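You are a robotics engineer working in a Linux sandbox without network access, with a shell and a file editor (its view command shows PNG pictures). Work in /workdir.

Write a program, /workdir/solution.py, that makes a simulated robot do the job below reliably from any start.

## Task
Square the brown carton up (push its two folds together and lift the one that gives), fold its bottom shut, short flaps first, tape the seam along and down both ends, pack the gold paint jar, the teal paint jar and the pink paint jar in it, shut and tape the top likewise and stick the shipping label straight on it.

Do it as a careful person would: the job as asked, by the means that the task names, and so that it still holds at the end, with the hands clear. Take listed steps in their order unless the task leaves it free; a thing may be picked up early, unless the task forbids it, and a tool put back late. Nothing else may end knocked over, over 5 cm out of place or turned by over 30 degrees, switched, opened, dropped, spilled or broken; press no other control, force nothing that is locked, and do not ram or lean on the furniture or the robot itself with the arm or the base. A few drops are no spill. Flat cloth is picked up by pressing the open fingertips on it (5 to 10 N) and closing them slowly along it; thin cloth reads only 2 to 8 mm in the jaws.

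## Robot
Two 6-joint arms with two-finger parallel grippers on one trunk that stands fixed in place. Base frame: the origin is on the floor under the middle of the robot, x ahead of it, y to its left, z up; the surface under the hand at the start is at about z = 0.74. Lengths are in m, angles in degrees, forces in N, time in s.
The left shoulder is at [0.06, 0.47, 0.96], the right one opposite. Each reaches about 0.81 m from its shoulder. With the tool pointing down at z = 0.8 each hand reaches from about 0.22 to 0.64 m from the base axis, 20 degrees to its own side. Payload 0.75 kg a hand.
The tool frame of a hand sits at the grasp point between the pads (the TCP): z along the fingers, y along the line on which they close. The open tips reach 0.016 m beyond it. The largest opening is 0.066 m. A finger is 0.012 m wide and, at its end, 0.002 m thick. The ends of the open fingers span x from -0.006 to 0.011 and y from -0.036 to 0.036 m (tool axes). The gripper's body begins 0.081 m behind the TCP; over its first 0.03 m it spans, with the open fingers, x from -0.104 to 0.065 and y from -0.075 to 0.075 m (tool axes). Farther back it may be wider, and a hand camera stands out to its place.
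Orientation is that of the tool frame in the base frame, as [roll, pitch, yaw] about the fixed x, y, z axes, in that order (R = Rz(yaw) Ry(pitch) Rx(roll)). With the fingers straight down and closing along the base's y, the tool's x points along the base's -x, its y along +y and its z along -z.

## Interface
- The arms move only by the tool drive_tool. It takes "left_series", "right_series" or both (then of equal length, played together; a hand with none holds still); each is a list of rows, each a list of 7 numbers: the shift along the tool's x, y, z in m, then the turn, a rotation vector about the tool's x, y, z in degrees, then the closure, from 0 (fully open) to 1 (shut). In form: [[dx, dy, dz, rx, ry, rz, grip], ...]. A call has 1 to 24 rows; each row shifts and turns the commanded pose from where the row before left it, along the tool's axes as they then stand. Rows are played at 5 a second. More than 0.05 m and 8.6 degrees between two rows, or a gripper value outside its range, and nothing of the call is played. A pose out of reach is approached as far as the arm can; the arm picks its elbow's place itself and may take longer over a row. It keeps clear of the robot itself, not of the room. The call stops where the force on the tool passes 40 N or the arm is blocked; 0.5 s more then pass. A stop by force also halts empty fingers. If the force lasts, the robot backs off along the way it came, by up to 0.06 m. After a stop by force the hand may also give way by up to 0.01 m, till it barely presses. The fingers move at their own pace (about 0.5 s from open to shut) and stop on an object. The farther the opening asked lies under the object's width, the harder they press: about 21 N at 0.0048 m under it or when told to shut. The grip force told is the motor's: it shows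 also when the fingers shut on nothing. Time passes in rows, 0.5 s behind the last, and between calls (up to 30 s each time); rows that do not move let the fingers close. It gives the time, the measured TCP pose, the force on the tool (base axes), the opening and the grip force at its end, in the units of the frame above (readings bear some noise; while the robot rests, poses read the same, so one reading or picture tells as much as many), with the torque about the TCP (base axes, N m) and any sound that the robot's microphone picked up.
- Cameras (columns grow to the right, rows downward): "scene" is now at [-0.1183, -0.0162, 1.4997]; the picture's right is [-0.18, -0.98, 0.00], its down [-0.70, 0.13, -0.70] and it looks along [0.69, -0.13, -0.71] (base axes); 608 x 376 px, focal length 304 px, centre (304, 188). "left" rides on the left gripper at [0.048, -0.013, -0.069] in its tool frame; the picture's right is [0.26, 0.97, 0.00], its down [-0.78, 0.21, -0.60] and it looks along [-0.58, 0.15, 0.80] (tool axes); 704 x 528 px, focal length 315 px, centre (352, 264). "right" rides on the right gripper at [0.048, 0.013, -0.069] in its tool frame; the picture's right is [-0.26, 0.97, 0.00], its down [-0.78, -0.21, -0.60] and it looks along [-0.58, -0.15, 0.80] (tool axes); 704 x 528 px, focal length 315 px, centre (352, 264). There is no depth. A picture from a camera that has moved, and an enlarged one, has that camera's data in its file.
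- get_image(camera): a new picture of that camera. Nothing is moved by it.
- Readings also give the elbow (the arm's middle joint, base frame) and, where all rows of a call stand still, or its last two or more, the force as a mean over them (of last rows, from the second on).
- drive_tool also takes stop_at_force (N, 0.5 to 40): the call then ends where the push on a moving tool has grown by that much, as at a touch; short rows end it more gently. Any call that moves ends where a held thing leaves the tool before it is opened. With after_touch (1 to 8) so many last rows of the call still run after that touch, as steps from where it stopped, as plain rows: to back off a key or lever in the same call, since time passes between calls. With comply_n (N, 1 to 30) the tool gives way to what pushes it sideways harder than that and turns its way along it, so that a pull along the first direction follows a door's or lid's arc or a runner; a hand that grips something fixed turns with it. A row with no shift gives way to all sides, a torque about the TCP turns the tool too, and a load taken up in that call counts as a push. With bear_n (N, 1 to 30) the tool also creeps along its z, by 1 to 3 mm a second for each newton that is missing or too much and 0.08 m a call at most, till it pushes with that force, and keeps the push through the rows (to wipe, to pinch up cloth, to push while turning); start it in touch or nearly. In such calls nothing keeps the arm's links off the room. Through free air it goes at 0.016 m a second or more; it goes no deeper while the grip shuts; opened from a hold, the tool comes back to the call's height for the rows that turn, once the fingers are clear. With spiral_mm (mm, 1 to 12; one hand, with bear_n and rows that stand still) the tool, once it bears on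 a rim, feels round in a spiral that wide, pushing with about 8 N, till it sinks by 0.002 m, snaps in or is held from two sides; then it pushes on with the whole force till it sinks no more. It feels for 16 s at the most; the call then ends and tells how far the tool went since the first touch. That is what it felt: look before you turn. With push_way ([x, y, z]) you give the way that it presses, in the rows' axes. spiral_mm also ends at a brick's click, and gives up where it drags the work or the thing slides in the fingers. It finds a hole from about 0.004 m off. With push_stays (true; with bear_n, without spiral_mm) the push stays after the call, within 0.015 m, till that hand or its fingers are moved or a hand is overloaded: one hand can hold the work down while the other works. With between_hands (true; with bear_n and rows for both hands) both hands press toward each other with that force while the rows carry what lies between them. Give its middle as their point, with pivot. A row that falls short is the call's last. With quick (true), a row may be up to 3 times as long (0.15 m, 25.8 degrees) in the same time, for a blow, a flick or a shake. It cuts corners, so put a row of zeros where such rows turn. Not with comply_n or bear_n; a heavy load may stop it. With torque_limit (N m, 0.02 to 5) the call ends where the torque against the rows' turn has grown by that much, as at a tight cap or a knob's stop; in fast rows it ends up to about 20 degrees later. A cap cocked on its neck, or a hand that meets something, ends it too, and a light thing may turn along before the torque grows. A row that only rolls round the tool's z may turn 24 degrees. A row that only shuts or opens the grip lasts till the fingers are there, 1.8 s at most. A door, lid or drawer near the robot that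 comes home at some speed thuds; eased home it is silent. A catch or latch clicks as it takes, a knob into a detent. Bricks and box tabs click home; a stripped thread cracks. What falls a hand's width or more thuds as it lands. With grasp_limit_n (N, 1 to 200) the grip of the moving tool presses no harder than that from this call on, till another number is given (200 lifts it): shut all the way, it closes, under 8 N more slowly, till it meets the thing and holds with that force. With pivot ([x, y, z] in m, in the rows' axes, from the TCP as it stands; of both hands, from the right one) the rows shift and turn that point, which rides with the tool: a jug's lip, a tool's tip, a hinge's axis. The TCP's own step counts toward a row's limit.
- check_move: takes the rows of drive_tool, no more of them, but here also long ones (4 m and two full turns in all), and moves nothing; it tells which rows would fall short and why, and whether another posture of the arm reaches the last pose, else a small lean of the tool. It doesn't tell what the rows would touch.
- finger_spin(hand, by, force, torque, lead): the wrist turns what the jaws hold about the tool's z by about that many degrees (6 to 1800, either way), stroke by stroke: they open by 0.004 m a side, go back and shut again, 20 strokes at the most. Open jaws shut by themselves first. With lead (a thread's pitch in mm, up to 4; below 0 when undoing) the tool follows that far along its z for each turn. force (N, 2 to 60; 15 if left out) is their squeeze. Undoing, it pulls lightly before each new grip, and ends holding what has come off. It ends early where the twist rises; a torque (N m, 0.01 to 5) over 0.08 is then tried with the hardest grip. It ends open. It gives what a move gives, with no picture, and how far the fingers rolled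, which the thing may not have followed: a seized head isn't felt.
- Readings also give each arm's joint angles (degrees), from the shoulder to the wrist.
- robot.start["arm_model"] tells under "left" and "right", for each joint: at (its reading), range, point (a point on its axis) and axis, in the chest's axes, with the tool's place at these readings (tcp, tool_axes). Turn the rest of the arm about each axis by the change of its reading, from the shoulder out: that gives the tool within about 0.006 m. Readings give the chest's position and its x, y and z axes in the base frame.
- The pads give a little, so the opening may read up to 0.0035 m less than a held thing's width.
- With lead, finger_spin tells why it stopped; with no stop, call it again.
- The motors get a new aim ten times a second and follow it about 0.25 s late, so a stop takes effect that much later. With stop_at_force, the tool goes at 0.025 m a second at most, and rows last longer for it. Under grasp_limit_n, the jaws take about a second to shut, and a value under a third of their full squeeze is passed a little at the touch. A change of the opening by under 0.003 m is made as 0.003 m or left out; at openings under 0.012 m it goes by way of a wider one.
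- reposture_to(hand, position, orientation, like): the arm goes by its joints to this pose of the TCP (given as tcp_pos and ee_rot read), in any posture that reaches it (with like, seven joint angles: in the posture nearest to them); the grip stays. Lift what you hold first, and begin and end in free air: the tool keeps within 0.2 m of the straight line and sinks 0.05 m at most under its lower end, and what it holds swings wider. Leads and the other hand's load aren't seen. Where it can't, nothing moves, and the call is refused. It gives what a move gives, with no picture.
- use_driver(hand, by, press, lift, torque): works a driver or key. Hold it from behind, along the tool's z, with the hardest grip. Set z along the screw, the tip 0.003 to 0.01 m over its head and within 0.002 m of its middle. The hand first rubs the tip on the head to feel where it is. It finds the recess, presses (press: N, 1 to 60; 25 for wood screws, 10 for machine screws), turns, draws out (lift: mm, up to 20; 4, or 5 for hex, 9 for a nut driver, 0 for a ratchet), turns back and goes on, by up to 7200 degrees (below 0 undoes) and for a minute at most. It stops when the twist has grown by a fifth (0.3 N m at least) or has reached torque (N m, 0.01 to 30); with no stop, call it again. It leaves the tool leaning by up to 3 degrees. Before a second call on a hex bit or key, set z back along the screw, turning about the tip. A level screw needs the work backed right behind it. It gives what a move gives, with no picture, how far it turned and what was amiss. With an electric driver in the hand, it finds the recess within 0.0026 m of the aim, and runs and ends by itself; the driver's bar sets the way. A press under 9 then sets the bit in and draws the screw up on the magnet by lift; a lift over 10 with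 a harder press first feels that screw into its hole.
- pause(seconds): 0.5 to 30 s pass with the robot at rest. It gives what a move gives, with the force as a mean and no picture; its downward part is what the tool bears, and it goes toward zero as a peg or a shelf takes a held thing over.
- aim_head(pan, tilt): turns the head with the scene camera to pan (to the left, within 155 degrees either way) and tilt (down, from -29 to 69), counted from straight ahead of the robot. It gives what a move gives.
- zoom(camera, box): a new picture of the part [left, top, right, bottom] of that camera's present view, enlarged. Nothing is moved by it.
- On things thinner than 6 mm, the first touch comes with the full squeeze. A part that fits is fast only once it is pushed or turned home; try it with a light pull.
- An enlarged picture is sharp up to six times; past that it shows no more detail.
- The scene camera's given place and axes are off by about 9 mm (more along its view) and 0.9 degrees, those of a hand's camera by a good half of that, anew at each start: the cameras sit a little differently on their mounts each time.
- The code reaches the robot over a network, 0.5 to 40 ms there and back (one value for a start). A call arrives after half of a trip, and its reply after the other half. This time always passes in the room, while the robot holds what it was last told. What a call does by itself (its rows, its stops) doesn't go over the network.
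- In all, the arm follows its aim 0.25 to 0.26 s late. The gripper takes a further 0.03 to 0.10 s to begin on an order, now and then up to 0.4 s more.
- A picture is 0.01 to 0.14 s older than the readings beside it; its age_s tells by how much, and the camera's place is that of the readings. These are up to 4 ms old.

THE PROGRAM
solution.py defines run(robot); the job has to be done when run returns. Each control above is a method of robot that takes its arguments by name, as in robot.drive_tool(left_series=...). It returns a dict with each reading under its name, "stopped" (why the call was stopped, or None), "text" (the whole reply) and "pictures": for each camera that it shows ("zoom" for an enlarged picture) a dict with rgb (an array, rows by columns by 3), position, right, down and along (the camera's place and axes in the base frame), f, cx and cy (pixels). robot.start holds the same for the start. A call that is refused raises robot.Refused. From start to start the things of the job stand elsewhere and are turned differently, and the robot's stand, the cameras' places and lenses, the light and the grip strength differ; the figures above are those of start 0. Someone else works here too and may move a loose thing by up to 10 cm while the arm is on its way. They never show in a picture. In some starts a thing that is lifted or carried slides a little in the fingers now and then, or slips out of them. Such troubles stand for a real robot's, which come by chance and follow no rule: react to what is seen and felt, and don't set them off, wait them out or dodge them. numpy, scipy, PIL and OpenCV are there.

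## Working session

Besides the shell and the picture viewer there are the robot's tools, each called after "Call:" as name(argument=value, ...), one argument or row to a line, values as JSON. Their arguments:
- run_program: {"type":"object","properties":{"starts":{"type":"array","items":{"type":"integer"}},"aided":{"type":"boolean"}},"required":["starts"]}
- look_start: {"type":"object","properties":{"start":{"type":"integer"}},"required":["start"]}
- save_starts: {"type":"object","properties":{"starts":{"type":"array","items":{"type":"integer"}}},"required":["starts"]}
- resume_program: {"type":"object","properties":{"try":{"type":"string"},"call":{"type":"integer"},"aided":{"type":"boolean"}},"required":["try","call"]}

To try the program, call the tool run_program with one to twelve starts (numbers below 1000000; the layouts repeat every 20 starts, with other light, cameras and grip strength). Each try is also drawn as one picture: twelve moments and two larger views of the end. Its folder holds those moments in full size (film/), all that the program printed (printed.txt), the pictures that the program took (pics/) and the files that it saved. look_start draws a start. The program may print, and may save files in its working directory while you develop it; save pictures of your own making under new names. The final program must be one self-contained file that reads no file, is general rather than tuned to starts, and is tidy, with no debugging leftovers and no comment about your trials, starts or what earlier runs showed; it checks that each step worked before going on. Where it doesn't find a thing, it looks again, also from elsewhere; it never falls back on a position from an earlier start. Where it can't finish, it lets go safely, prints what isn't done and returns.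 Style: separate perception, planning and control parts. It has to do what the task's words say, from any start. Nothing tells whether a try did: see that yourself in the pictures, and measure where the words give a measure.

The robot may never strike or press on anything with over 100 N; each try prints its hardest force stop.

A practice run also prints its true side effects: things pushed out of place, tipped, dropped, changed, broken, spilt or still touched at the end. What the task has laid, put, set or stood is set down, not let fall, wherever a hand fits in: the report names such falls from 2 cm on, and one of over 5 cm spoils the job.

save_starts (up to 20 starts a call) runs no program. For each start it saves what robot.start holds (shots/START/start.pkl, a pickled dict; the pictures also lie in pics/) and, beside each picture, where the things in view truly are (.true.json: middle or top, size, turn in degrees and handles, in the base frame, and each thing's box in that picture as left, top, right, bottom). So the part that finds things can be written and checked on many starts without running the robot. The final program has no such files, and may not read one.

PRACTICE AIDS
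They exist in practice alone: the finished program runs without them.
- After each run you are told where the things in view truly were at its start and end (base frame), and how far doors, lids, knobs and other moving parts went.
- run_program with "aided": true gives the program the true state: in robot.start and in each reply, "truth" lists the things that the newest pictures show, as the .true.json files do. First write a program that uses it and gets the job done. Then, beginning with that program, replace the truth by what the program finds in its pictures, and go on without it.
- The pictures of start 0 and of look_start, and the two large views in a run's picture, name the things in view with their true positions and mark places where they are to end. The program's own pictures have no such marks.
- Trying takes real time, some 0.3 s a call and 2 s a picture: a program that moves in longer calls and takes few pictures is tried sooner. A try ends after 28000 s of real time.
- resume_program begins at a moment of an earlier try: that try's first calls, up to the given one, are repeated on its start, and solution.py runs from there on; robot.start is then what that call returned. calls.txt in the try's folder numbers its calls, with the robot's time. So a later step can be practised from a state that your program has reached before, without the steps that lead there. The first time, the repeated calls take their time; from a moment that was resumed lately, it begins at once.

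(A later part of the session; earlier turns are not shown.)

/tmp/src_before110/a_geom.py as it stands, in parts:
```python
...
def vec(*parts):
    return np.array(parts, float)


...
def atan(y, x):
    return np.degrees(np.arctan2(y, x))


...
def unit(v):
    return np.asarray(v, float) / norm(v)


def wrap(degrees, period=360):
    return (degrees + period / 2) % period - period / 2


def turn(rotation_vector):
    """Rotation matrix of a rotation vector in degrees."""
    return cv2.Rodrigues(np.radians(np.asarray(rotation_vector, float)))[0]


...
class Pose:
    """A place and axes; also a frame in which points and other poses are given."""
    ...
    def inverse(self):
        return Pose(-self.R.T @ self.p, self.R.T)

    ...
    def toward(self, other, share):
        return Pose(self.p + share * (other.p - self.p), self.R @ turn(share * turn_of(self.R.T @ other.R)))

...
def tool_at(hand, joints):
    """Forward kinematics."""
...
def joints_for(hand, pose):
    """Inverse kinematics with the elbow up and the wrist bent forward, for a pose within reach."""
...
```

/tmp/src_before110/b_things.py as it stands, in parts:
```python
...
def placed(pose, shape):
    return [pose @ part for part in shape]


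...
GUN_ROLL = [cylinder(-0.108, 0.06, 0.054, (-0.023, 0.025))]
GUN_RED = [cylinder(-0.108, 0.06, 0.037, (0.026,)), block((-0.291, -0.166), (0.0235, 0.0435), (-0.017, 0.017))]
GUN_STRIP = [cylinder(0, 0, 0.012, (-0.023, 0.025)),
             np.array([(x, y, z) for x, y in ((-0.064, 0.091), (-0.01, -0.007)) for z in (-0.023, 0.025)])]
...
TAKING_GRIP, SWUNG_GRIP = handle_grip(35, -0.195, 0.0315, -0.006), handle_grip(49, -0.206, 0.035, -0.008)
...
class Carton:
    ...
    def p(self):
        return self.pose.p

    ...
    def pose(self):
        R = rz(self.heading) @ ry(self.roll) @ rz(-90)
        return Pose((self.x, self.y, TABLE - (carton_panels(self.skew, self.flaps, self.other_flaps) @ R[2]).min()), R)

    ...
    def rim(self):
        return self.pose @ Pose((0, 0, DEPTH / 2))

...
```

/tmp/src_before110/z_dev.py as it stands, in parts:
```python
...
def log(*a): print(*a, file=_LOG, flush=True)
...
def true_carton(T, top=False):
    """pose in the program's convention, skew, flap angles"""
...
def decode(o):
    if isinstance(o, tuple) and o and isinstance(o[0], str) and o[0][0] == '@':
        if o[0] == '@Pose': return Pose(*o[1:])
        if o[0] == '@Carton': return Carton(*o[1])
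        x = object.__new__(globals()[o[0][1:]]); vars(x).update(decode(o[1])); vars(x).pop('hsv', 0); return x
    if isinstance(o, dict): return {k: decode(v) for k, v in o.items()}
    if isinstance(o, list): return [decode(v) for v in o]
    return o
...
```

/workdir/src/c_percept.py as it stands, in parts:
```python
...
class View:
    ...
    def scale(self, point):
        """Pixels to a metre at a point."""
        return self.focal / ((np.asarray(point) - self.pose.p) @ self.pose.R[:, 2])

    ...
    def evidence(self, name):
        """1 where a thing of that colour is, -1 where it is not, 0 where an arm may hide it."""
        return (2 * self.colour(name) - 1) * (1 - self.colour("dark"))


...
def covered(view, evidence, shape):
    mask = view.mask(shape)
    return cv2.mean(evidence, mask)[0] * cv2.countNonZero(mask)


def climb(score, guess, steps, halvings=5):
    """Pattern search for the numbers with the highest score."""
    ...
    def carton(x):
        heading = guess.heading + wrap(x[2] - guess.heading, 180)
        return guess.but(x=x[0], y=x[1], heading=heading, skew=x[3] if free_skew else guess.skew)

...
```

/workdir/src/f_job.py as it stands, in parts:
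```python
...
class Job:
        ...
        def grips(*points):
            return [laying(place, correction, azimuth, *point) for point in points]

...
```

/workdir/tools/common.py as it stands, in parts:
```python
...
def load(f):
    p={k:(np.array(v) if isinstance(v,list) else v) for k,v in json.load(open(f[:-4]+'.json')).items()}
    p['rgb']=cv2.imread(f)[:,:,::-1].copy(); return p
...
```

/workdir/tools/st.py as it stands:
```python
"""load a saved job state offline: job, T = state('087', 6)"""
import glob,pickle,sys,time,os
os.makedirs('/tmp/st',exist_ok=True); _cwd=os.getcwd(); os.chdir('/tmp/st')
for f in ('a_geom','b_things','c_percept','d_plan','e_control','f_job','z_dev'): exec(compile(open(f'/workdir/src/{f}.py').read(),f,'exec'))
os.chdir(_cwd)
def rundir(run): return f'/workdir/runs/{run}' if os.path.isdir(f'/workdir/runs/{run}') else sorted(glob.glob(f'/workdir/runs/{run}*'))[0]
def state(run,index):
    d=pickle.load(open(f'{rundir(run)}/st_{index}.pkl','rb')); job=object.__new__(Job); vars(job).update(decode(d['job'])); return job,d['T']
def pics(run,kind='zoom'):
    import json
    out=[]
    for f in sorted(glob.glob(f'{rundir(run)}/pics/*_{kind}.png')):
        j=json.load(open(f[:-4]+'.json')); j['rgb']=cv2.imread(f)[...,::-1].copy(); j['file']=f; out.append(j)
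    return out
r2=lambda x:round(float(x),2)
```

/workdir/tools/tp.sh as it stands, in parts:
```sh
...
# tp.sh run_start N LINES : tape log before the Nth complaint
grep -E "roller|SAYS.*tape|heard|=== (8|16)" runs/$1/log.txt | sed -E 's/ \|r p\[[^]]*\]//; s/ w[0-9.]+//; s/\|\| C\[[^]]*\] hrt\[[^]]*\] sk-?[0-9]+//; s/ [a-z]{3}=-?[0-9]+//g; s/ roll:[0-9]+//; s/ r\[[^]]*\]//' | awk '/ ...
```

```bash
cd /workdir; cat > /tmp/ge3.py <<'E'
exec(open('tools/st.py').read())
cv2.setNumThreads(1)
data=[decode(x) for x in pickle.load(open('/tmp/grips_all.pkl','rb'))]
np.set_printoptions(precision=1,suppress=True,linewidth=200)
# fit joint offsets per start from truth
from collections import defaultdict
by=defaultdict(list)
for x in data: by[x['d']].append(x)
from scipy.optimize import least_squares
Q=[];res=[]
for d,xs in by.items():
    if len(xs)<6: continue
    J=[joints_for('right',x['tool']) for x in xs]; J=[j if abs(j[3])<=90 or True else j for j in J]
    def r(q):
        out=[]
        for k,(x,j) in enumerate(zip(xs,J)):
            T=tool_at('right',j+q[:6]); g=TAKING_GRIP.toward(SWUNG_GRIP,1+q[6+3*k]); G=T@g.inverse()@Pose((q[7+3*k]/1e3,0,q[8+3*k]/1e3))
            out+=[*(G.p-x['true'].p)*1e3/2,*(G.R[:,0]-x['true'].R[:,0])*57/1, q[6+3*k]/0.5,(q[7+3*k]+10)/5,q[8+3*k]/3]
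        return np.r_[out,q[:6]/3]
    s=least_squares(r,np.zeros(6+3*len(xs))); Q.append(s.x[:6]); R=s.fun[:-6].reshape(-1,9); res.append(R)
    if len(Q)<14 or '117' in d: print(d,s.x[:6],'rms',np.sqrt((R[:,:3]**2).mean())*2)
Q=np.array(Q); print('mean',Q.mean(0),'sd',Q.std(0)); R=np.vstack(res); print(R.std(0), R.mean(0))
print([joints_for('right',x['tool']) for x in by['111_start117'][:4]])
E
python3 /tmp/ge3.py
```

```text
103_start31 [-0.3  0.2 -2.1 -0.3  1.5  2.5] rms 0.6808851119443641
103_start32 [ 0.4  0.3 -1.2 -1.6  1.  -0. ] rms 0.6147657668978141
103_start33 [ 0.3 -0.7  0.1 -1.5 -0.6 -1.1] rms 0.790135468798438
104_start43 [ 1.6  1.  -0.5 -4.8 -0.6 -3.3] rms 1.0463568827758034
104_start44 [-0.6  0.3 -0.6  1.2  0.4 -0.8] rms 0.4212413093976313
104_start49 [-0.5  2.9 -5.3  0.3  5.4  0. ] rms 1.2993397014581505
104_start52 [ 0.3  0.2 -0.6 -1.4  0.5  0.2] rms 0.5696166330717942
104_start54 [-0.1  0.6 -1.6 -0.8  2.1  0.8] rms 1.035296182047492
104_start55 [-0.5 -0.2  0.5  0.8 -0.2  3.5] rms 1.4928451633637503
104_start56 [-0.4 -0.8  0.5  1.2 -1.2  1.2] rms 1.2514501958285986
104_start57 [-1.1 -1.1  3.   3.  -3.   3.3] rms 1.4751020310407912
104_start59 [ 0.6 -0.1  0.7 -2.4 -1.2 -3.9] rms 0.5132330008550583
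104_start60 [-0.4  0.7 -2.1 -0.4  2.4  0.3] rms 1.160605034667965
111_start117 [-1.1 -0.6  2.4  2.7 -2.1  4. ] rms 1.6726811537348194
mean [-0.1  0.3 -0.8 -0.4  0.6  0. ] sd [0.8 0.9 1.9 2.  2.1 2. ]
[0.6 0.4 0.4 0.7 0.4 0.4 0.6 0.5 0.5] [-0.1 -0.  -0.   0.1  0.2 -0.1 -0.2 -0.  -0.1]
[array([ 10.7,  26.4,  51.3,  40.3,  80.6, -35.3]), array([  9.7,  33.2,  50.9,  42.8,  83.4, -40.5]), array([ 38.8,   8.6,  68.2,   3. ,  68.1, -18.5]), array([105.9,  41.7,  52.2, -67.7,  94.8,  21.6])]
```

```bash
cd /workdir; cat > /tmp/ge4.py <<'E'
exec(open('tools/st.py').read())
cv2.setNumThreads(1)
data=[decode(x) for x in pickle.load(open('/tmp/grips_all.pkl','rb'))]
np.set_printoptions(precision=1,suppress=True,linewidth=200)
def fg(view, tool, usual, mean, w=0.0001, jsd=None):
    brown, tape, red = (view.evidence(name) for name in ("brown", "tape", "red"))
    layers = [(np.maximum(brown, red), GUN_ROLL), (tape, GUN_STRIP), (red, GUN_RED)]
    def gun(x):
        grip = TAKING_GRIP.toward(SWUNG_GRIP, 0.5 + x[6])
        return tool @ Pose((0, 0, 0), grip.R.T) @ Pose(x[:3]+mean, turn(x[3:6])) @ Pose(-grip.p)
    def score(x):
        area = sum(covered(view, evidence, placed(gun(x), shape)) for evidence, shape in layers) / view.scale(tool.p) ** 2
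        return area - w * np.sum((x / usual) ** 2)
    best = max((climb(score, np.r_[np.zeros(6), swing], usual, 3) for swing in (0,)), key=lambda result: result[1])[0]
    return gun(best),best
V={'0':(vec(0.018, 0.003, 0.004, 2.5, 2.5, 1, 0.5),vec(0,0,0)),
   '1':(vec(0.008, 0.005, 0.006, 3, 3, 2.2, 0.5),vec(-0.007,0,0)),
   '2':(vec(0.006, 0.008, 0.008, 4, 3, 2.0, 0.5),vec(-0.007,0.002,0)),
   '3':(vec(0.01, 0.003, 0.004, 2.5, 2.5, 2.0, 0.5),vec(-0.007,0,0))}
for name in sys.argv[1:]:
    t=time.time(); out={k:[] for k in (1,2,3)}
    for x in data:
        if x['kind']==0 or x['d'][:3] in ('103','104'): continue
        G,b=fg(x['view'],x['tool'],*V[name]); I=x['carton'].rim.inverse(); vars(x['view']).pop('hsv',0)
        out[x['kind']].append(np.r_[1000*(I@G.p-I@x['true'].p),1000*(I@G.p-I@x['N'].p),b])
    for k,E in out.items():
        E=np.array(E)[:,:3]; print(name,k,len(E),'mean',E.mean(0),'sd',E.std(0),'min',E.min(0),'max',E.max(0),f'{time.time()-t:.0f}s',flush=True)
    pickle.dump(out,open(f'/tmp/ge_{name}.pkl','wb'))
E
(timeout 560 python3 /tmp/ge4.py 0 2 > /tmp/o1 2>&1 &  timeout 560 python3 /tmp/ge4.py 1 3 > /tmp/o2 2>&1; wait); cat /tmp/o1 /tmp/o2
```

```text
0 1 89 mean [-2.5  0.6 -2.3] sd [6.3 3.4 5.8] min [-17.9 -10.1 -13.2] max [ 9.5  8.4 11.1] 244s
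0 2 87 mean [-5.4  2.4 -7. ] sd [7.7 3.3 3.8] min [-25.2  -5.  -16.6] max [ 9.8 14.3  1.4] 244s
0 3 82 mean [-0.4 -3.9 -0.2] sd [3.3 5.8 8.8] min [-11.6 -33.2 -14.6] max [ 6.7  4.7 31. ] 244s
2 1 89 mean [-1.5  0.9 -2.3] sd [6.9 3.7 8.2] min [-22.7  -8.1 -17.3] max [13.2 11.3 21.4] 230s
2 2 87 mean [-9.6  1.7 -4. ] sd [8.7 3.6 2.7] min [-35.   -8.4  -9.8] max [4.6 9.9 2.6] 230s
2 3 82 mean [ 1.  -4.   2.9] sd [3.9 4.3 8. ] min [ -8.  -14.3 -17.6] max [ 9.2  4.8 29.9] 230s
1 1 89 mean [-2.9  0.6 -1.8] sd [6.1 3.2 6.2] min [-19.4  -9.1 -17.6] max [ 9.8  9.  14.4] 244s
1 2 87 mean [-10.    1.4  -4.3] sd [7.4 3.3 2.2] min [-30.6  -6.5  -9.6] max [ 5.  13.3  1.3] 244s
1 3 82 mean [ 1.4 -5.3  3.6] sd [3.2 4.9 6.5] min [ -6.8 -28.6 -12.6] max [ 8.   3.4 24.9] 244s
3 1 89 mean [-3.2  0.3 -1.6] sd [6.  3.2 6.2] min [-18.1  -9.3 -12.1] max [ 8.2  8.  15.3] 235s
3 2 87 mean [-9.   1.5 -5.1] sd [6.8 3.2 2.7] min [-28.5  -5.6 -12. ] max [ 3.  16.2 -0.1] 235s
3 3 82 mean [ 1.1 -5.2  2.8] sd [2.9 5.6 6.6] min [ -6.2 -31.5  -8.4] max [ 6.3  1.7 27.7] 235s
```

```bash
cd /workdir; cat > /tmp/ge5.py <<'E'
exec(open('tools/st.py').read())
data=[decode(x) for x in pickle.load(open('/tmp/grips_all.pkl','rb'))]
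np.set_printoptions(precision=2,suppress=True,linewidth=200)
for name in '03':
    out=pickle.load(open(f'/tmp/ge_{name}.pkl','rb')); it={k:iter(v) for k,v in out.items()}
    seqs=[];cur={}
    for x in data:
        if x['d'][:3] in ('103','104'): continue
        if x['kind']==0: cur={}; continue
        o=next(it[x['kind']]); R=x['N'].R.T@x['carton'].rim.R
        ray=x['N'].R.T@unit(x['N'].p-x['view'].pose.p)
        cur[x['kind']]=dict(err=o[:3],seen=R@o[3:6],true=R@(o[3:6]-o[:3]),ray=ray,R=R,d=x['d'],b=o[6:])
        if x['kind']==3 and len(cur)==3: seqs.append(cur); cur={}
    print(name,len(seqs))
    T={k:np.array([s[k]['true'] for s in seqs]) for k in (1,2,3)}
    print('true change 1->2',(T[2]-T[1]).mean(0),(T[2]-T[1]).std(0),'2->3',(T[3]-T[2]).mean(0),(T[3]-T[2]).std(0))
    y=np.array([s[3]['err'][2] for s in seqs]); S={k:np.array([s[k]['seen'] for s in seqs]) for k in (1,2,3)}
    def fit(X,nm,y=y):
        X=np.column_stack([np.ones(len(y)),X]); b=np.linalg.lstsq(X,y,rcond=None)[0]; r=y-X@b
        print('  ',nm,b,'sd',r.std().round(1),'max',r.min().round(),r.max().round())
    fit(S[3],'S3'); fit(np.c_[S[2],S[3]],'S2,S3'); fit(np.c_[S[1],S[2],S[3]],'S1,S2,S3'); fit(np.c_[S[3][:,2]],'S3z')
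    # plain triangulation
    for sl in ((3,4,30),(4,6,30),(3,3,10)):
        E={1:[],2:[],3:[]}
        for s in seqs:
            m=vec(-13,3,3); P=np.diag(vec(8,10,16)**2)
            for k in (1,2,3):
                P=P+np.diag(vec(*sl)**2); d=s[k]['ray']; Rm=3**2*np.eye(3)+15**2*np.outer(d,d)
                K=P@np.linalg.inv(P+Rm); m=m+K@(s[k]['seen']-m); P=(np.eye(3)-K)@P
                E[k].append(s[k]['R'].T@(m-s[k]['true']))
        print('   kalman',sl,*[f"{k}: {np.mean(E[k],0)} sd{np.std(E[k],0)}" for k in (2,3)],np.min(E[3],0),np.max(E[3],0))
E
python3 /tmp/ge5.py
```

```text
0 82
true change 1->2 [ 1.76  2.86 -0.58] [5.75 2.71 5.82] 2->3 [-1.78 -1.6   1.66] [11.09  5.62  9.15]
   S3 [ 5.13 -0.03 -2.02  0.09] sd 5.5 max -11.0 23.0
   S2,S3 [-6.68  0.02 -0.86 -0.46 -0.42 -0.89  0.38] sd 3.4 max -8.0 12.0
   S1,S2,S3 [-5.79  0.06 -0.26 -0.25  0.09 -0.78 -0.2  -0.49 -0.87  0.36] sd 3.3 max -7.0 11.0
   S3z [-1.17  0.11] sd 8.6 max -15.0 30.0
   kalman (3, 4, 30) 2: [-8.08  1.09 -2.71] sd[7.84 3.44 2.67] 3: [ 2.23 -2.07 -5.79] sd[ 5.08  6.06 12.67] [-10.85 -25.11 -34.54] [15.24  9.25 20.94]
   kalman (4, 6, 30) 2: [-8.04  1.18 -3.15] sd[7.78 3.42 2.55] 3: [ 2.32 -2.11 -5.59] sd[ 4.79  6.01 12.46] [ -9.98 -25.4  -33.74] [14.41  9.01 20.81]
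   kalman (3, 3, 10) 2: [-7.94  0.99 -2.7 ] sd[7.82 3.51 2.77] 3: [ 2.32 -1.58 -6.18] sd[ 5.01  5.3  12.23] [-10.45 -25.35 -34.34] [15.29  7.65 19.46]
3 82
true change 1->2 [ 1.76  2.86 -0.58] [5.75 2.71 5.82] 2->3 [-1.78 -1.6   1.66] [11.09  5.62  9.15]
   S3 [ 8.09  0.06 -0.77  0.05] sd 4.5 max -11.0 16.0
   S2,S3 [-4.38  0.13 -0.48 -0.46 -0.3  -0.18  0.39] sd 3.1 max -7.0 8.0
   S1,S2,S3 [-3.99  0.09  0.24 -0.16  0.11 -0.45 -0.35 -0.35 -0.17  0.41] sd 3.0 max -7.0 8.0
   S3z [2.29 0.05] sd 6.6 max -11.0 25.0
   kalman (3, 4, 30) 2: [-10.03   0.74  -2.37] sd[7.54 3.44 2.39] 3: [ 4.36 -2.64 -5.37] sd[ 6.03  5.62 11.38] [ -9.52 -23.26 -30.7 ] [21.6   9.37 19.31]
   kalman (4, 6, 30) 2: [-10.08   0.81  -2.79] sd[7.46 3.42 2.24] 3: [ 4.46 -2.77 -4.79] sd[ 5.73  5.59 11.04] [ -8.67 -23.62 -29.31] [20.74  8.96 19.52]
   kalman (3, 3, 10) 2: [-9.84  0.65 -2.36] sd[7.53 3.48 2.49] 3: [ 4.52 -1.99 -6.05] sd[ 5.99  5.18 11.09] [ -9.06 -23.48 -30.81] [21.87  7.87 17.79]
```

```bash
cd /workdir; python3 - <<'E'
s=open('/tmp/ge5.py').read()
s=s[:s.index("    fit(S[3],'S3')")].replace("'03'","'0'")+'''
    dz=S[3][:,2]-S[2][:,2]
    fit(dz,'dz'); fit(np.c_[dz,S[3][:,1]],'dz,y3'); fit(np.c_[dz,S[2][:,1]],'dz,y2'); fit(np.c_[dz,S[2][:,1]+S[3][:,1]],'dz,y2+y3'); fit(np.c_[dz,S[2][:,1]+S[3][:,1],S[3][:,0]],'dz,y2+y3,x3'); fit(np.c_[S[3]-S[2]],'d')
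    fit(np.c_[dz,S[3][:,0]-S[2][:,0]],'dz,dx')
    fit(np.c_[dz,S[3][:,1],S[3][:,0]],'dz,y3,x3')
    print('sd',S[2].std(0),S[3].std(0),dz.std(),'mean',S[2].mean(0),S[3].mean(0))
    for i in np.argsort(-abs(y))[:16]: print(seqs[i][3]['d'],seqs[i][3]['err'],S[2][i],S[3][i])
'''
exec(s)
E
```

```text
0 82
true change 1->2 [ 1.76  2.86 -0.58] [5.75 2.71 5.82] 2->3 [-1.78 -1.6   1.66] [11.09  5.62  9.15]
   dz [-4.23  0.52] sd 5.4 max -9.0 19.0
   dz,y3 [ 0.99  0.33 -1.16] sd 4.5 max -10.0 18.0
   dz,y2 [-4.54  0.42 -1.09] sd 5.1 max -12.0 19.0
   dz,y2+y3 [ 0.29  0.26 -1.08] sd 4.2 max -10.0 14.0
   dz,y2+y3,x3 [-5.13  0.35 -1.05 -0.33] sd 3.6 max -7.0 12.0
   d [-5.92 -0.26 -0.3   0.6 ] sd 4.6 max -10.0 13.0
   dz,dx [-7.57  0.63 -0.28] sd 4.7 max -12.0 15.0
   dz,y3,x3 [-4.43  0.43 -1.11 -0.32] sd 4.0 max -8.0 16.0
sd [ 7.67  2.07 16.4 ] [ 7.79  3.3  16.12] 13.365787977862896 mean [-5.34 -0.96  1.17] [-13.81   3.26   9.06]
111_start117 [ -0.48 -14.2   31.  ] [  8.08  -6.79 -17.13] [-12.92  -0.61  15.83]
111_start117 [  3.04 -19.15  26.62] [  9.28  -6.24 -20.2 ] [-5.19 -3.9  18.63]
108_start78 [ -2.19 -16.6   20.69] [ -0.64  -4.72 -14.5 ] [-8.56 -0.87 22.4 ]
108_start78 [  1.58 -17.39  18.37] [-7.01 -4.17  9.42] [-12.23   0.5   50.49]
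111_start118 [  1.8  -11.21  17.55] [ -8.66  -5.28 -22.27] [-8.19 -1.31 11.56]
111_start83 [  0.72   3.27 -14.58] [ 7.06 -0.83  8.7 ] [-18.47   7.34  -4.53]
111_start118 [ 5.49 -9.62 14.32] [ -7.63  -3.96 -20.07] [-5.72 -0.8  18.16]
110_start99 [  0.63  -3.5  -14.3 ] [ 5.89 -0.33  3.47] [-3.05  4.07  0.04]
110_start99 [  1.03  -7.79 -13.89] [8.81 1.77 4.04] [-3.07  6.07  2.95]
108_start65 [  1.81   3.99 -13.78] [-8.8  -1.77 25.81] [-10.53   8.19  25.19]
111_start99 [ -1.96  -8.42 -13.04] [5.48 2.63 1.31] [-8.31  5.25  0.35]
111_start99 [  0.36  -4.23 -12.54] [9.7  0.45 0.99] [-5.46  3.95  0.71]
111_start65 [  3.61   1.95 -12.34] [-6.8 -2.8 26.9] [-10.21   6.54  28.98]
111_start65 [  2.8    1.57 -12.32] [-4.3  -0.95 26.76] [-10.67   8.71  26.51]
108_start65 [  2.14   4.69 -11.96] [-17.61   0.81  26.22] [-11.55   8.46  24.63]
110_start83 [ -2.88   2.48 -11.72] [ 4.2  -1.83 -5.65] [-24.8    8.94 -19.57]
```

```bash
cd /workdir; grep -E "^#(30[5-9]|31[0-9]|32[0-9]|330) " runs/111_start100/log.txt | sed -E 's/ [a-z]{3}=-?[0-9]+//g; s/ w[0-9.]+//g' | cut -c1-170; echo; grep -E "^#(21[4-9]|22[0-9]|24[0-9]|250) " runs/111_start100/log.txt | sed -E 's/ [a-z]{3}=-?[0-9]+//g' | cut -c1-190 | grep -v zoom
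```

```text
#305 roll:1981 |r p[525 -249 1077] e[3 -6 -7] F[3 -1 -8] || C[357 -102 864] hrt[47 0 0] sk0 roller[121 1 6] lean-23 side-1
#305 !!  heard: rip
#306 roll:1981 |r p[542 -264 1082] e[0 -3 -8] F[-15 -2 -10]  roller[143 1 12] lean-23 side-1
#307 roll:1981 |r p[445 -167 1138] e[0 1 -9] F[12 10 3]  roller[107 0 34] lean8 side-2
#309 see_grip:1626 zoom scene
#310 roll:1981 |r p[442 -160 1128] e[0 0 -6] F[0 0 1]  roller[99 4 24] lean8 side-2
#311 roll:1981 |r p[440 -160 1118] e[-2 0 6] F[8 5 8] || C[357 -102 864] hrt[47 0 0] sk0 roller[98 4 13] lean8 side-1
#311 !!  heard: rip
#312 roll:1981 |r p[439 -161 1118] e[-2 -1 11] F[7 5 10] || C[357 -102 864] hrt[47 0 0] sk0 roller[100 5 13] lean9 side-1
#313 roll:1981 |r p[403 -127 1117] e[0 -3 10] F[5 4 5] || C[357 -102 864] hrt[47 0 0] sk0 roller[52 5 13] lean9 side-1
#313 !!  heard: rip, rip
#314 tape_top:2027 |l p[426 -32 962] e[2 1 0] F[-17 15 -3] || C[358 -101 864] hrt[47 0 0] sk0 roller[53 5 13] lean9 side-0
#315 roll:1981 |r p[381 -102 1117] e[2 -2 10] F[-4 -9 1] || C[359 -100 864] hrt[47 0 0] sk0 roller[19 8 13] lean9 side-0
#315 !!  heard: rip
#316 roll:1981 |r p[355 -78 1117] e[2 -2 10] F[-3 -8 3] || C[359 -100 864] hrt[47 0 0] sk0 roller[-14 6 13] lean9 side-0
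#316 !!  heard: rip
#317 tape_top:2030 |l p[404 -54 944] e[0 0 -4] F[20 -16 0]  roller[-16 7 13] lean9 side-0
#318 tape_top:2031 |l p[404 -56 951] e[1 -1 6] F[3 -4 0]  roller[-15 6 13] lean9 side-0
#319 tape_top:2032 |l p[404 -54 941] e[0 0 0] F[12 -11 1]  roller[-15 6 13] lean9 side-0
#320 roll:1981 |r p[330 -54 1117] e[2 -2 10] F[-3 -10 1] || C[359 -100 864] hrt[47 0 0] sk0 roller[-47 7 13] lean9 side-0
#320 !!  heard: rip
#321 roll:1981 |r p[302 -28 1117] e[2 -2 10] F[-2 -10 1] || C[359 -100 864] hrt[47 0 0] sk0 roller[-85 7 13] lean9 side-0
#321 !!  heard: rip
#322 roll:1981 |r p[184 62 1092] e[-3 0 -8] F[2 -16 -9]  roller[-125 2 21] lean43 side2
#323 roll:1981 |r p[140 89 1035] e[-2 0 -9] F[5 -17 -5]  roller[-131 2 6] lean62 side5
#325 see_grip:1626 zoom scene
#326 roll:1981 |r p[128 94 1019] e[-2 0 -9] F[5 -19 -5]  roller[-135 -3 1] lean65 side6
#327 roll:1981 |r p[152 90 1017] e[-3 1 -7] F[2 -11 -3] || C[368 -108 864] hrt[47 0 0] sk0 roller[-123 2 5] lean68 side3
#328 roll:1981 |r p[159 88 1014] e[-3 0 -9] F[-1 8 -2] || C[373 -111 864] hrt[48 0 0] sk0 roller[-118 8 9] lean70 side3
#329 roll:1981 |r p[167 86 1009] e[-3 1 -13] F[-1 6 -7] || C[380 -117 864] hrt[47 0 0] sk0 roller[-116 9 11] lean73 side3
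#330 roll:1981 |r p[129 94 1007] e[-2 0 -10] F[1 2 -1]  roller[-162 -2 -11] lean65 side6

#215 fold_longs:1921 |l p[359 -43 971] e[14 6 10] F[6 3 10] w66.1 |r p[348 -102 971] e[0 -1 3] F[-9 -11 4] w48.3 || C[373 -93 864] hrt[51 0 0] sk3 
#216 fold_longs:1922 |l p[342 -57 958] e[8 0 20] r[-2 -1 2] F[3 0 18] w65.8 || C[369 -98 864] hrt[50 0 0] sk1 
#217 fold_longs:1923 |r p[339 -146 1020] e[0 0 -1] F[7 7 -1] w47.9 || C[369 -98 864] hrt[50 0 0] sk1 
#218 fold_longs:1924 |l p[340 -59 939] e[5 -4 27] r[-3 -2 0] F[1 0 20] w46.5 || C[361 -104 864] hrt[46 0 0] sk-2 
#219 fold_longs:1925 |r p[402 -686 1332] e[0 2 -1] F[2 -1 -5] w47.9  
#225 hover_over_gun:1936 |r p[343 -650 870] e[1 -1 2] F[1 -1 4] w66.1 || C[361 -104 864] hrt[46 0 0] sk-2 
#226 hover_over_gun:1937 |r p[342 -651 819] e[0 -2 1] F[1 -2 4] w66.1  
#229 take_gun:1948 |r p[343 -651 764] e[2 -2 1] F[-4 4 5] w66.1  
#240 roll:1981 |r p[564 -277 1042] e[1 -1 -10] F[19 1 -1] w21.7 || C[361 -105 864] hrt[46 0 0] sk-2 roller[157 4 -23] lean-25 side-2
#241 roll:1981 |r p[542 -256 1043] e[2 -2 -9] F[18 2 -2] w21.7  roller[127 5 -23] lean-25 side-2
#242 roll:1981 |r p[539 -256 1042] e[3 -6 -10] F[19 0 -1] w21.7  roller[126 3 -23] lean-25 side-2
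#243 roll:1981 |r p[537 -254 1044] e[4 -7 -8] F[19 0 -1] w22.0 || C[360 -104 864] hrt[46 0 0] sk-2 roller[127 2 -26] lean-23 side-2
#244 roll:1981 |r p[534 -252 1043] e[5 -8 -9] F[19 -1 -2] w22.0  roller[127 2 -28] lean-22 side-2
#245 roll:1981 |r p[532 -250 1043] e[6 -10 -9] F[19 -2 -1] w22.0  roller[127 2 -30] lean-21 side-1
#246 roll:1981 |r p[529 -249 1044] e[7 -12 -9] F[21 -3 -2] w22.0  roller[126 2 -32] lean-20 side-1
#247 roll:1981 |r p[525 -246 1043] e[7 -13 -9] F[20 -1 -1] w22.4 || C[360 -104 864] hrt[46 0 0] sk-2 roller[126 0 -35] lean-19 side-1
#248 roll:1981 |r p[522 -242 1044] e[7 -12 -8] r[-2 -2 1] F[18 -2 -2] w22.7  roller[127 3 -38] lean-16 side-1
#249 roll:1981 |r p[520 -241 1044] e[9 -15 -8] r[-3 -2 1] F[21 -2 -1] w22.7 || C[360 -104 864] hrt[46 0 0] sk-2 roller[128 2 -39] lean-16 side-1
#250 roll:1981 |r p[518 -240 1045] e[11 -17 -7] r[-3 -3 1] F[23 -4 -1] w23.1  roller[126 1 -38] lean-16 side-1
```

```bash
cd /workdir; cat > /tmp/fw.py <<'E'
exec(open('tools/st.py').read())
import re
for d in sorted(glob.glob('runs/11[01]_start*')):
    H=pickle.load(open(d+'/truth.pkl','rb')); L=open(d+'/log.txt').read().split('\n')
    G=pickle.load(open(d+'/grips.pkl','rb')); gi=-1; seq=None
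    for i,l in enumerate(L):
        if '>> saw grip' in l:
            gi+=1; g=G[gi]; tool,carton=decode(g['tool']),decode(g['carton']); N=tool@SWUNG_GRIP.inverse(); c=carton.rim.inverse()@N
            if atan(c.R[0,0],-c.R[2,0])<-5 and c.p[2]<0.015:
                out=[];j=i+2
                while 'heard' not in L[j] and 'SAYS' not in L[j]:
                    m=re.match(r'#(\d+) .*e\[(.*?)\].* w([\d.]+).*roller\[(-?\d+) (-?\d+) (-?\d+)\]',L[j]); j+=1
                    if m: out.append(m)
                cont=[m for m in out if int(m[4])<131]; n=int(out[-1][1]); t=H[n]['red tape gun']; K=true_carton(H[n],True) or true_carton(H[n-3],True)
                K=K[0] if K else carton.pose
                e=vec(*map(int,out[-1][2].split())); 
                print(d[5:],n,'FAIL' if 'SAYS' in L[j] else 'rip ',len(cont),'u',[int(m[4]) for m in cont],'lag',round(-e@carton.rim.R[:,0]*-1,1),'w',out[0][3],out[-1][3],'yaw',round(wrap(t['yaw']-carton.heading,180)),'tilt',t['tilt'],re.search(r'grip([\d.]+)$',l)[1])
E
python3 /tmp/fw.py; python3 -c "
import pickle;H=pickle.load(open('/workdir/runs/111_start100/truth.pkl','rb'));print(H[245]['red tape gun'])"
```

```text
110_start61 260 rip  5 u [126, 127, 126, 126, 126] lag 10.8 w 21.6 21.8 yaw -86 tilt 88 33.6
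110_start61 549 rip  4 u [127, 129, 127, 128] lag 11.3 w 21.6 21.8 yaw -90 tilt 90 33.4
110_start66 283 rip  5 u [128, 128, 127, 126, 127] lag 9.2 w 21.8 22.4 yaw -87 tilt 89 22.8
110_start66 386 rip  6 u [127, 128, 126, 127, 125, 128] lag 10.9 w 22.0 22.9 yaw -86 tilt 89 22.7
110_start66 488 rip  5 u [127, 127, 126, 126, 128] lag 10.9 w 21.8 22.4 yaw -85 tilt 87 22.9
110_start66 591 rip  6 u [126, 127, 128, 127, 128, 127] lag 12.2 w 21.8 22.7 yaw -86 tilt 88 22.8
110_start68 237 rip  3 u [128, 128, 127] lag 10.5 w 21.8 22.1 yaw -87 tilt 89 24.4
110_start68 480 rip  3 u [127, 127, 125] lag 8.4 w 21.8 22.1 yaw -87 tilt 89 24.1
110_start73 237 rip  4 u [127, 127, 127, 127] lag 11.4 w 21.7 22.0 yaw -88 tilt 89 29.6
110_start73 500 rip  4 u [128, 128, 128, 128] lag 11.7 w 21.7 22.0 yaw -88 tilt 90 29.1
110_start82 239 rip  4 u [127, 128, 127, 127] lag 10.6 w 21.8 22.8 yaw -88 tilt 89 20.5
110_start82 332 rip  5 u [127, 128, 128, 127, 126] lag 11.6 w 21.8 22.8 yaw -86 tilt 88 20.2
110_start82 424 rip  5 u [127, 128, 128, 126, 126] lag 10.5 w 21.8 23.3 yaw -86 tilt 87 20.1
110_start82 527 rip  5 u [128, 127, 127, 127, 127] lag 9.5 w 21.8 23.0 yaw 88 tilt 89 20.0
110_start83 241 rip  5 u [129, 128, 127, 129, 127] lag 12.0 w 21.6 21.6 yaw -90 tilt 90 32.1
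110_start83 345 rip  5 u [128, 127, 128, 127, 127] lag 10.5 w 21.6 21.6 yaw -89 tilt 90 32.6
110_start83 447 rip  5 u [129, 127, 127, 126, 126] lag 10.6 w 21.6 21.6 yaw -89 tilt 89 32.8
110_start83 550 rip  5 u [127, 128, 127, 128, 127] lag 8.3 w 21.6 21.6 yaw 72 tilt 93 33.0
110_start84 242 rip  3 u [126, 126, 126] lag 10.9 w 21.8 21.8 yaw -88 tilt 89 28.7
110_start84 336 rip  3 u [127, 127, 127] lag 10.9 w 21.8 21.8 yaw -87 tilt 89 28.9
110_start84 430 rip  3 u [127, 127, 126] lag 11.4 w 21.8 21.8 yaw -88 tilt 89 29.3
110_start84 682 rip  3 u [127, 127, 126] lag 10.7 w 21.8 22.1 yaw -90 tilt 89 29.2
110_start87 260 rip  3 u [127, 128, 128] lag 11.5 w 21.6 22.0 yaw -87 tilt 89 33.1
110_start87 510 rip  3 u [127, 128, 126] lag 10.2 w 21.6 22.0 yaw -88 tilt 89 33.1
110_start89 234 rip  1 u [125] lag 8.4 w 21.7 21.7 yaw -85 tilt 88 33.1
110_start89 487 rip  1 u [127] lag 10.3 w 21.7 21.7 yaw -85 tilt 88 33.0
110_start92 245 rip  4 u [128, 129, 127, 126] lag 12.6 w 21.8 22.0 yaw -85 tilt 88 29.0
110_start92 510 rip  3 u [128, 127, 126] lag 10.2 w 21.8 22.0 yaw -87 tilt 89 28.6
{'name': 'red tape gun', 'centre': [0.527, -0.255, 0.995], 'size': [0.307, 0.125, 0.058], 'yaw': 141.0, 'tilt': 89, 'foot_top_z': [0.828, 1.161], 'handles': [[0.542, -0.266, 1.088]]}Traceback (most recent call last):
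  File "/tmp/fw.py", line 5, in <module>
    G=pickle.load(open(d+'/grips.pkl','rb')); gi=-1; seq=None
                  ~~~~^^^^^^^^^^^^^^^^^^^^^
FileNotFoundError: [Errno 2] No such file or directory: 'runs/110_start94/grips.pkl'
```

```bash
cd /workdir; sed -i "s/runs\/11\[01\]_start\*/runs\/111_start*/" /tmp/fw.py; python3 /tmp/fw.py | cut -c1-150
```

```text
111_start100 250 FAIL 10 u [127, 126, 127, 127, 127, 126, 126, 127, 128, 126] lag 19.7 w 21.7 23.1 yaw -85 tilt 89 33.4
111_start100 302 rip  3 u [126, 126, 127] lag 9.1 w 21.7 22.0 yaw -87 tilt 89 32.7
111_start100 393 rip  3 u [126, 126, 128] lag 9.1 w 21.7 22.0 yaw -86 tilt 88 33.0
111_start100 642 rip  2 u [128, 126] lag 7.6 w 21.7 22.0 yaw -87 tilt 89 32.5
111_start100 708 rip  2 u [126, 127] lag 7.6 w 21.7 22.0 yaw -87 tilt 89 33.0
111_start100 780 rip  3 u [127, 127, 126] lag 9.6 w 21.7 22.0 yaw -88 tilt 89 33.0
111_start112 240 rip  5 u [128, 126, 127, 127, 128] lag 11.4 w 21.8 22.1 yaw -87 tilt 88 22.2
111_start112 491 rip  4 u [126, 127, 126, 127] lag 9.5 w 21.8 22.1 yaw -86 tilt 88 23.1
111_start112 571 rip  4 u [127, 127, 127, 126] lag 8.1 w 21.8 22.1 yaw -86 tilt 89 22.8
111_start112 646 rip  4 u [126, 127, 128, 127] lag 9.5 w 21.8 22.1 yaw -86 tilt 89 23.2
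111_start116 235 rip  2 u [127, 127] lag 9.7 w 21.9 21.9 yaw -90 tilt 90 25.5
111_start116 492 FAIL 10 u [127, 127, 129, 127, 127, 127, 128, 128, 128, 129] lag 18.8 w 21.8 24.3 yaw -82 tilt 89 25.7
111_start116 545 rip  2 u [129, 127] lag 9.7 w 21.9 21.9 yaw -89 tilt 89 25.9
111_start117 287 rip  1 u [127] lag 12.3 w 21.8 21.8 yaw -86 tilt 87 29.3
111_start117 529 rip  1 u [127] lag 11.5 w 21.8 21.8 yaw -88 tilt 88 29.3
111_start118 196 rip  1 u [127] lag 10.8 w 22.0 22.0 yaw 90 tilt 90 23.5
111_start118 457 rip  2 u [128, 127] lag 11.7 w 22.0 22.0 yaw -86 tilt 88 23.0
111_start65 228 rip  2 u [128, 126] lag 10.6 w 21.7 21.7 yaw -89 tilt 89 32.7
111_start65 295 rip  2 u [129, 126] lag 10.0 w 21.7 21.7 yaw -89 tilt 89 32.6
111_start65 552 rip  2 u [126, 128] lag 10.0 w 21.7 21.7 yaw -86 tilt 88 32.7
111_start66 257 rip  6 u [127, 127, 126, 126, 127, 125] lag 10.5 w 22.0 22.9 yaw -82 tilt 87 22.7
111_start66 546 rip  5 u [128, 126, 127, 127, 126] lag 8.5 w 21.8 22.7 yaw -87 tilt 89 22.5
111_start82 252 rip  5 u [127, 127, 129, 126, 127] lag 10.7 w 22.1 23.5 yaw -84 tilt 87 20.4
111_start82 502 rip  4 u [126, 127, 127, 128] lag 9.3 w 22.1 23.0 yaw -87 tilt 89 19.4
111_start83 268 rip  5 u [126, 128, 127, 128, 127] lag 11.2 w 21.6 21.8 yaw 89 tilt 90 32.9
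111_start83 563 rip  5 u [128, 127, 127, 127, 128] lag 9.4 w 21.6 21.6 yaw 86 tilt 91 32.9
111_start84 245 rip  3 u [125, 126, 127] lag 10.9 w 21.8 21.8 yaw -88 tilt 89 29.0
111_start84 491 rip  2 u [127, 126] lag 8.9 w 21.8 21.8 yaw -88 tilt 89 29.0
111_start94 246 rip  2 u [127, 127] lag 10.9 w 21.8 21.8 yaw -87 tilt 89 29.9
111_start94 507 rip  3 u [127, 126, 125] lag 11.2 w 21.8 22.0 yaw -87 tilt 89 29.5
111_start99 243 rip  5 u [128, 127, 127, 127, 128] lag 9.4 w 21.7 22.1 yaw -87 tilt 89 24.3
111_start99 502 rip  5 u [128, 128, 128, 129, 128] lag 9.1 w 21.7 22.4 yaw -86 tilt 89 24.3
111_start99 615 rip  6 u [130, 127, 128, 127, 126, 127] lag 9.2 w 21.7 22.4 yaw -87 tilt 89 24.1
```

```bash
cd /workdir; f() { awk -v s="^=== $2 " '/^===/{on=($0~s)} on' runs/111_start$1/log.txt | grep -vE "zoom|get_image|plan_shove" | sed -E 's/ [a-z]{3}=-?[0-9]+//g; s/ +/ /g' | grep -B$3 -A$4 -m1 SAYS | cut -c1-215; }; echo 83; f 83 9 5 12; echo 99; f 99 9 5 8; echo 66; f 66 10 8 3
```

```text
83
#355 tip_over:1874 |l p[219 -67 866] e[-6 -1 -3] F[-4 19 2] w0.0 |r p[456 -204 867] e[4 -4 0] F[17 0 -4] w0.0 || C[358 -86 864] hrt[57 -180 0] sk-1 
#356 tip_over:1874 |l p[219 -68 865] e[-8 -1 -3] F[-7 22 3] w0.0 |r p[455 -204 867] e[5 -5 0] F[18 -2 -4] w0.0 
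#357 tip_over:1876 |l p[218 -69 864] e[-11 -2 -4] F[-8 23 2] w0.0 |r p[456 -204 868] e[7 -7 0] F[20 -2 -5] w0.0 
#358 tip_over:1878 |l p[417 48 864] e[22 -49 -6] F[12 -8 -5] w0.0 |r p[414 -105 924] e[-15 51 55] r[4 -2 -1] F[8 2 3] w0.0 || C[355 -82 820] hrt[33 -88 0] sk-1 
#358 !! stopped in row 24 (right hand): the force on the tool passed its limit at 40 N (the readings are from after the stop); the commanded pose is now the measured one 
>> SAYS Trying to tip the carton on its side: a hand met something.
#359 let_go:2149 |l p[418 47 878] e[1 0 12] F[10 -7 -5] w0.0 |r p[413 -106 923] e[-1 -1 -3] F[2 0 -4] w0.0 || C[352 -84 818] hrt[33 -90 0] sk-1 
#360 let_go:2158 |l p[418 48 877] e[1 0 11] F[12 -9 -5] w8.1 |r p[412 -105 928] e[-2 -1 2] F[7 3 -2] w8.1 
#361 let_go:2160 |l p[434 77 898] e[0 0 10] F[4 -4 -5] w8.1 |r p[434 -134 946] e[-2 0 2] F[-9 -2 -2] w8.1 
#362 let_go:2161 |l p[364 548 1295] e[-7 4 3] F[6 4 7] w8.1 |r p[347 -507 1290] e[2 3 0] F[5 -4 6] w8.1 || 
>> saw carton [352 -85] h34.2 roll-90 sk0.0 fl0 ERR [0 -1 0] h0.9 sk0.6
99
#329 tip_over:1874 |l p[213 -66 867] e[-3 -2 -2] F[-2 21 2] w0.0 |r p[438 -206 867] e[3 -2 -1] F[16 2 -5] w0.0 
#330 tip_over:1874 |l p[213 -66 867] e[-5 -1 -2] F[-4 22 3] w0.0 |r p[437 -206 867] e[5 -4 -1] F[16 0 -6] w0.0 
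#331 tip_over:1876 |l p[213 -68 865] e[-7 -1 -3] F[-5 22 2] w0.0 |r p[437 -206 868] e[6 -5 0] F[20 -1 -6] w0.0 || C[351 -89 864] hrt[55 -180 0] sk2 
#332 tip_over:1878 |l p[434 81 866] e[11 -14 -4] F[3 0 -2] w0.0 |r p[443 -137 914] e[-5 18 45] r[3 -2 -1] F[1 2 2] w0.0 || C[416 -48 819] hrt[9 -90 0] sk2 
#332 !! stopped in row 24 (right hand): the force on the tool passed its limit at 40 N (the readings are from after the stop); the commanded pose is now the measured one 
>> SAYS Trying to tip the carton on its side: a hand met something.
#333 let_go:2149 |l p[434 81 870] e[0 0 2] F[7 -4 -5] w0.0 |r p[443 -137 914] e[0 -1 -2] F[6 2 -5] w0.0 
#334 let_go:2158 |l p[434 81 872] e[0 0 3] F[15 -8 -5] w8.1 |r p[442 -138 917] e[-1 -1 2] F[-1 0 -3] w7.9 
#335 let_go:2160 |l p[451 110 891] e[-1 0 1] F[-3 0 -6] w8.1 |r p[462 -166 930] e[-2 -1 -4] F[-15 -4 0] w8.1 
#336 let_go:2161 |l p[359 532 1284] e[0 0 -1] F[6 6 9] w8.1 |r p[342 -508 1286] e[0 1 -1] F[5 -4 7] w8.1 || 
>> saw carton [413 -49] h9.0 roll-90 sk0.0 fl0 ERR [-3 -1 0] h0.1 sk-1.7
66
#371 stand_up:1819 |l p[190 -36 864] e[-3 55 -4] F[-1 20 0] w65.6 || C[377 -82 818] hrt[39 -90 0] sk-2 
#374 stand_up:1821 |l p[220 -39 838] e[-9 -29 -48] r[8 -12 12] F[-1 -1 8] w65.6 || C[406 -84 818] hrt[36 -90 0] sk-2 
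#374 !! left hand out of reach, approached as far as the arm can: row 6 (row 6: the arm would meet the robot's body; short by 0.006 m and 0.0 degrees)
#375 stand_up:1821 |l p[221 -37 831] e[-8 -27 -55] r[8 -12 12] F[-1 5 2] w0.0 || C[407 -84 818] hrt[36 -90 0] sk-2 
#375 !! left hand out of reach, approached as far as the arm can: row 1 (row 1: the arm would meet the robot's body; short by 0.025 m and 2.0 degrees)
#376 stand_up:1821 |l p[222 -35 826] e[-7 -26 -61] r[9 -12 12] F[-1 -18 10] w0.0 
#376 !! left hand out of reach, approached as far as the arm can: row 1 (row 1: joint 2 at its end (1 is at the shoulder); short by 0.008 m and 1.0 degrees)
#377 stand_up:1821 |l p[231 -5 870] e[2 4 -16] F[2 -18 -2] w0.0 
>> SAYS Trying to stand the carton on its bottom: the carton is not in the hand.
#378 let_go:2149 |l p[232 1 857] e[1 6 -15] F[0 -2 4] w0.0 
#379 let_go:2158 |l p[232 1 855] e[1 6 -17] F[0 8 1] w7.9 
#380 let_go:2160 |l p[215 -12 889] e[3 3 -17] F[0 3 -5] w7.9 
```

```bash
cd /workdir; f() { awk -v s="^=== ($2) " '/^===/{on=($0~s)} on' runs/111_start$1/log.txt | grep -vE "zoom|get_image|plan_shove" | sed -E 's/ [a-z]{3}=-?[0-9]+//g; s/ +/ /g' | grep -B$3 -A$4 -m1 SAYS | cut -c1-200; }; echo 117; f 117 2 7 8; echo; grep -E "saw carton|SAYS" runs/111_start117/log.txt | sed -n 4,14p; echo 82;  f 82 3 6 5 | grep ">>"; echo 83; f 83 3 6 7 | grep ">>"
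```

```text
117
>> plan_parking [0.464, 0.58, 0.74] strain 0.00 (1s)
#34 take_jar:1653 |l p[466 131 973] e[1 1 -1] F[4 -2 5] w66.0 || C[409 -197 747] hrt[-11 -90 0] sk88 
#35 take_jar:1653 |l p[479 120 901] e[0 2 0] F[3 -2 3] w66.0 
#36 take_jar:1654 |l p[479 118 840] e[0 0 -1] F[3 -3 3] w66.0 
#38 take_jar:1659 |l p[481 124 799] e[0 -1 -2] F[-2 2 5] w45.1 
#39 clear_jar:1675 |l p[478 184 886] e[13 -396 0] r[0 0 -47] F[2 -1 0] w0.0 
#39 !! stopped in row 6 (left hand): the held thing left the tool; the commanded pose is now the measured one 
>> SAYS Trying to move the teal jar aside: the jar is not in the hand.
#40 let_go:2149 |l p[477 184 887] e[0 0 -1] F[5 -4 -1] w0.0 
#41 let_go:2158 |l p[478 184 887] e[0 0 -1] F[4 -3 -3] w8.0 
#42 let_go:2160 |l p[477 184 924] e[0 1 -4] F[-1 0 -6] w8.0 
#43 let_go:2161 |l p[255 665 1195] e[2 1 0] F[6 5 8] w8.0 || 
>> saw teal [474 115] ERR [-4 -1] tilt 0
>> plan_parking [0.464, 0.58, 0.74] strain 0.00 (1s)
#47 take_jar:1653 |l p[475 114 902] e[1 -1 0] F[3 -2 4] w65.8 || C[409 -197 747] hrt[-11 -90 0] sk88 
#48 take_jar:1654 |l p[474 114 841] e[0 -1 0] F[3 -1 4] w65.8 

>> saw carton [382 -127] h-11.1 roll-90 sk35.5 fl0 ERR [-3 1 1] h-0.8 sk-1.9
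>> saw carton [382 -128] h-11.1 roll-90 sk34.8 fl0 ERR [-3 0 2] h-0.8 sk-2.6
>> saw carton [392 -132] h-12.2 roll-90 sk36.2 fl0 ERR [-3 0 1] h-0.3 sk-2.1
>> saw carton [344 -10] h22.4 roll0 sk25.0 fl0 ERR [-2 1 -1] h1.0 sk0.7
>> saw carton [344 -10] h22.4 roll0 sk25.4 fl0 ERR [-2 1 -1] h1.0 sk1.1
>> saw carton [360 -92] h57.2 roll0 sk9.4 fl0 ERR [-1 1 -1] h0.2 sk2.3
>> SAYS Trying to square the carton: the carton is not square.
>> saw carton [359 -92] h57.2 roll0 sk9.4 fl0 ERR [-2 1 -1] h0.2 sk2.3
>> saw carton [362 -90] h55.8 roll0 sk7.1 fl0 ERR [-1 0 -1] h0.2 sk2.1
>> SAYS Trying to square the carton: the carton is not square.
>> saw carton [362 -90] h55.8 roll0 sk7.1 fl0 ERR [-1 0 -1] h0.2 sk2.1
82
>> saw pink [402 -15] ERR [-3 -2] tilt 0
>> plan_parking [0.356, 0.6, 0.74] strain 0.00 (1s)
>> SAYS Trying to move the pink jar aside: the jar was moved.
83
>> saw pink [308 226] ERR [-1 -1] tilt 0
>> plan_parking [0.36, 0.74, 0.74] strain 0.00 (0s)
>> SAYS Trying to move the pink jar aside: the jar was moved.
>> saw pink [368 195] ERR [-1 -1] tilt 0
>> plan_parking [0.36, 0.74, 0.74] strain 0.00 (0s)
```

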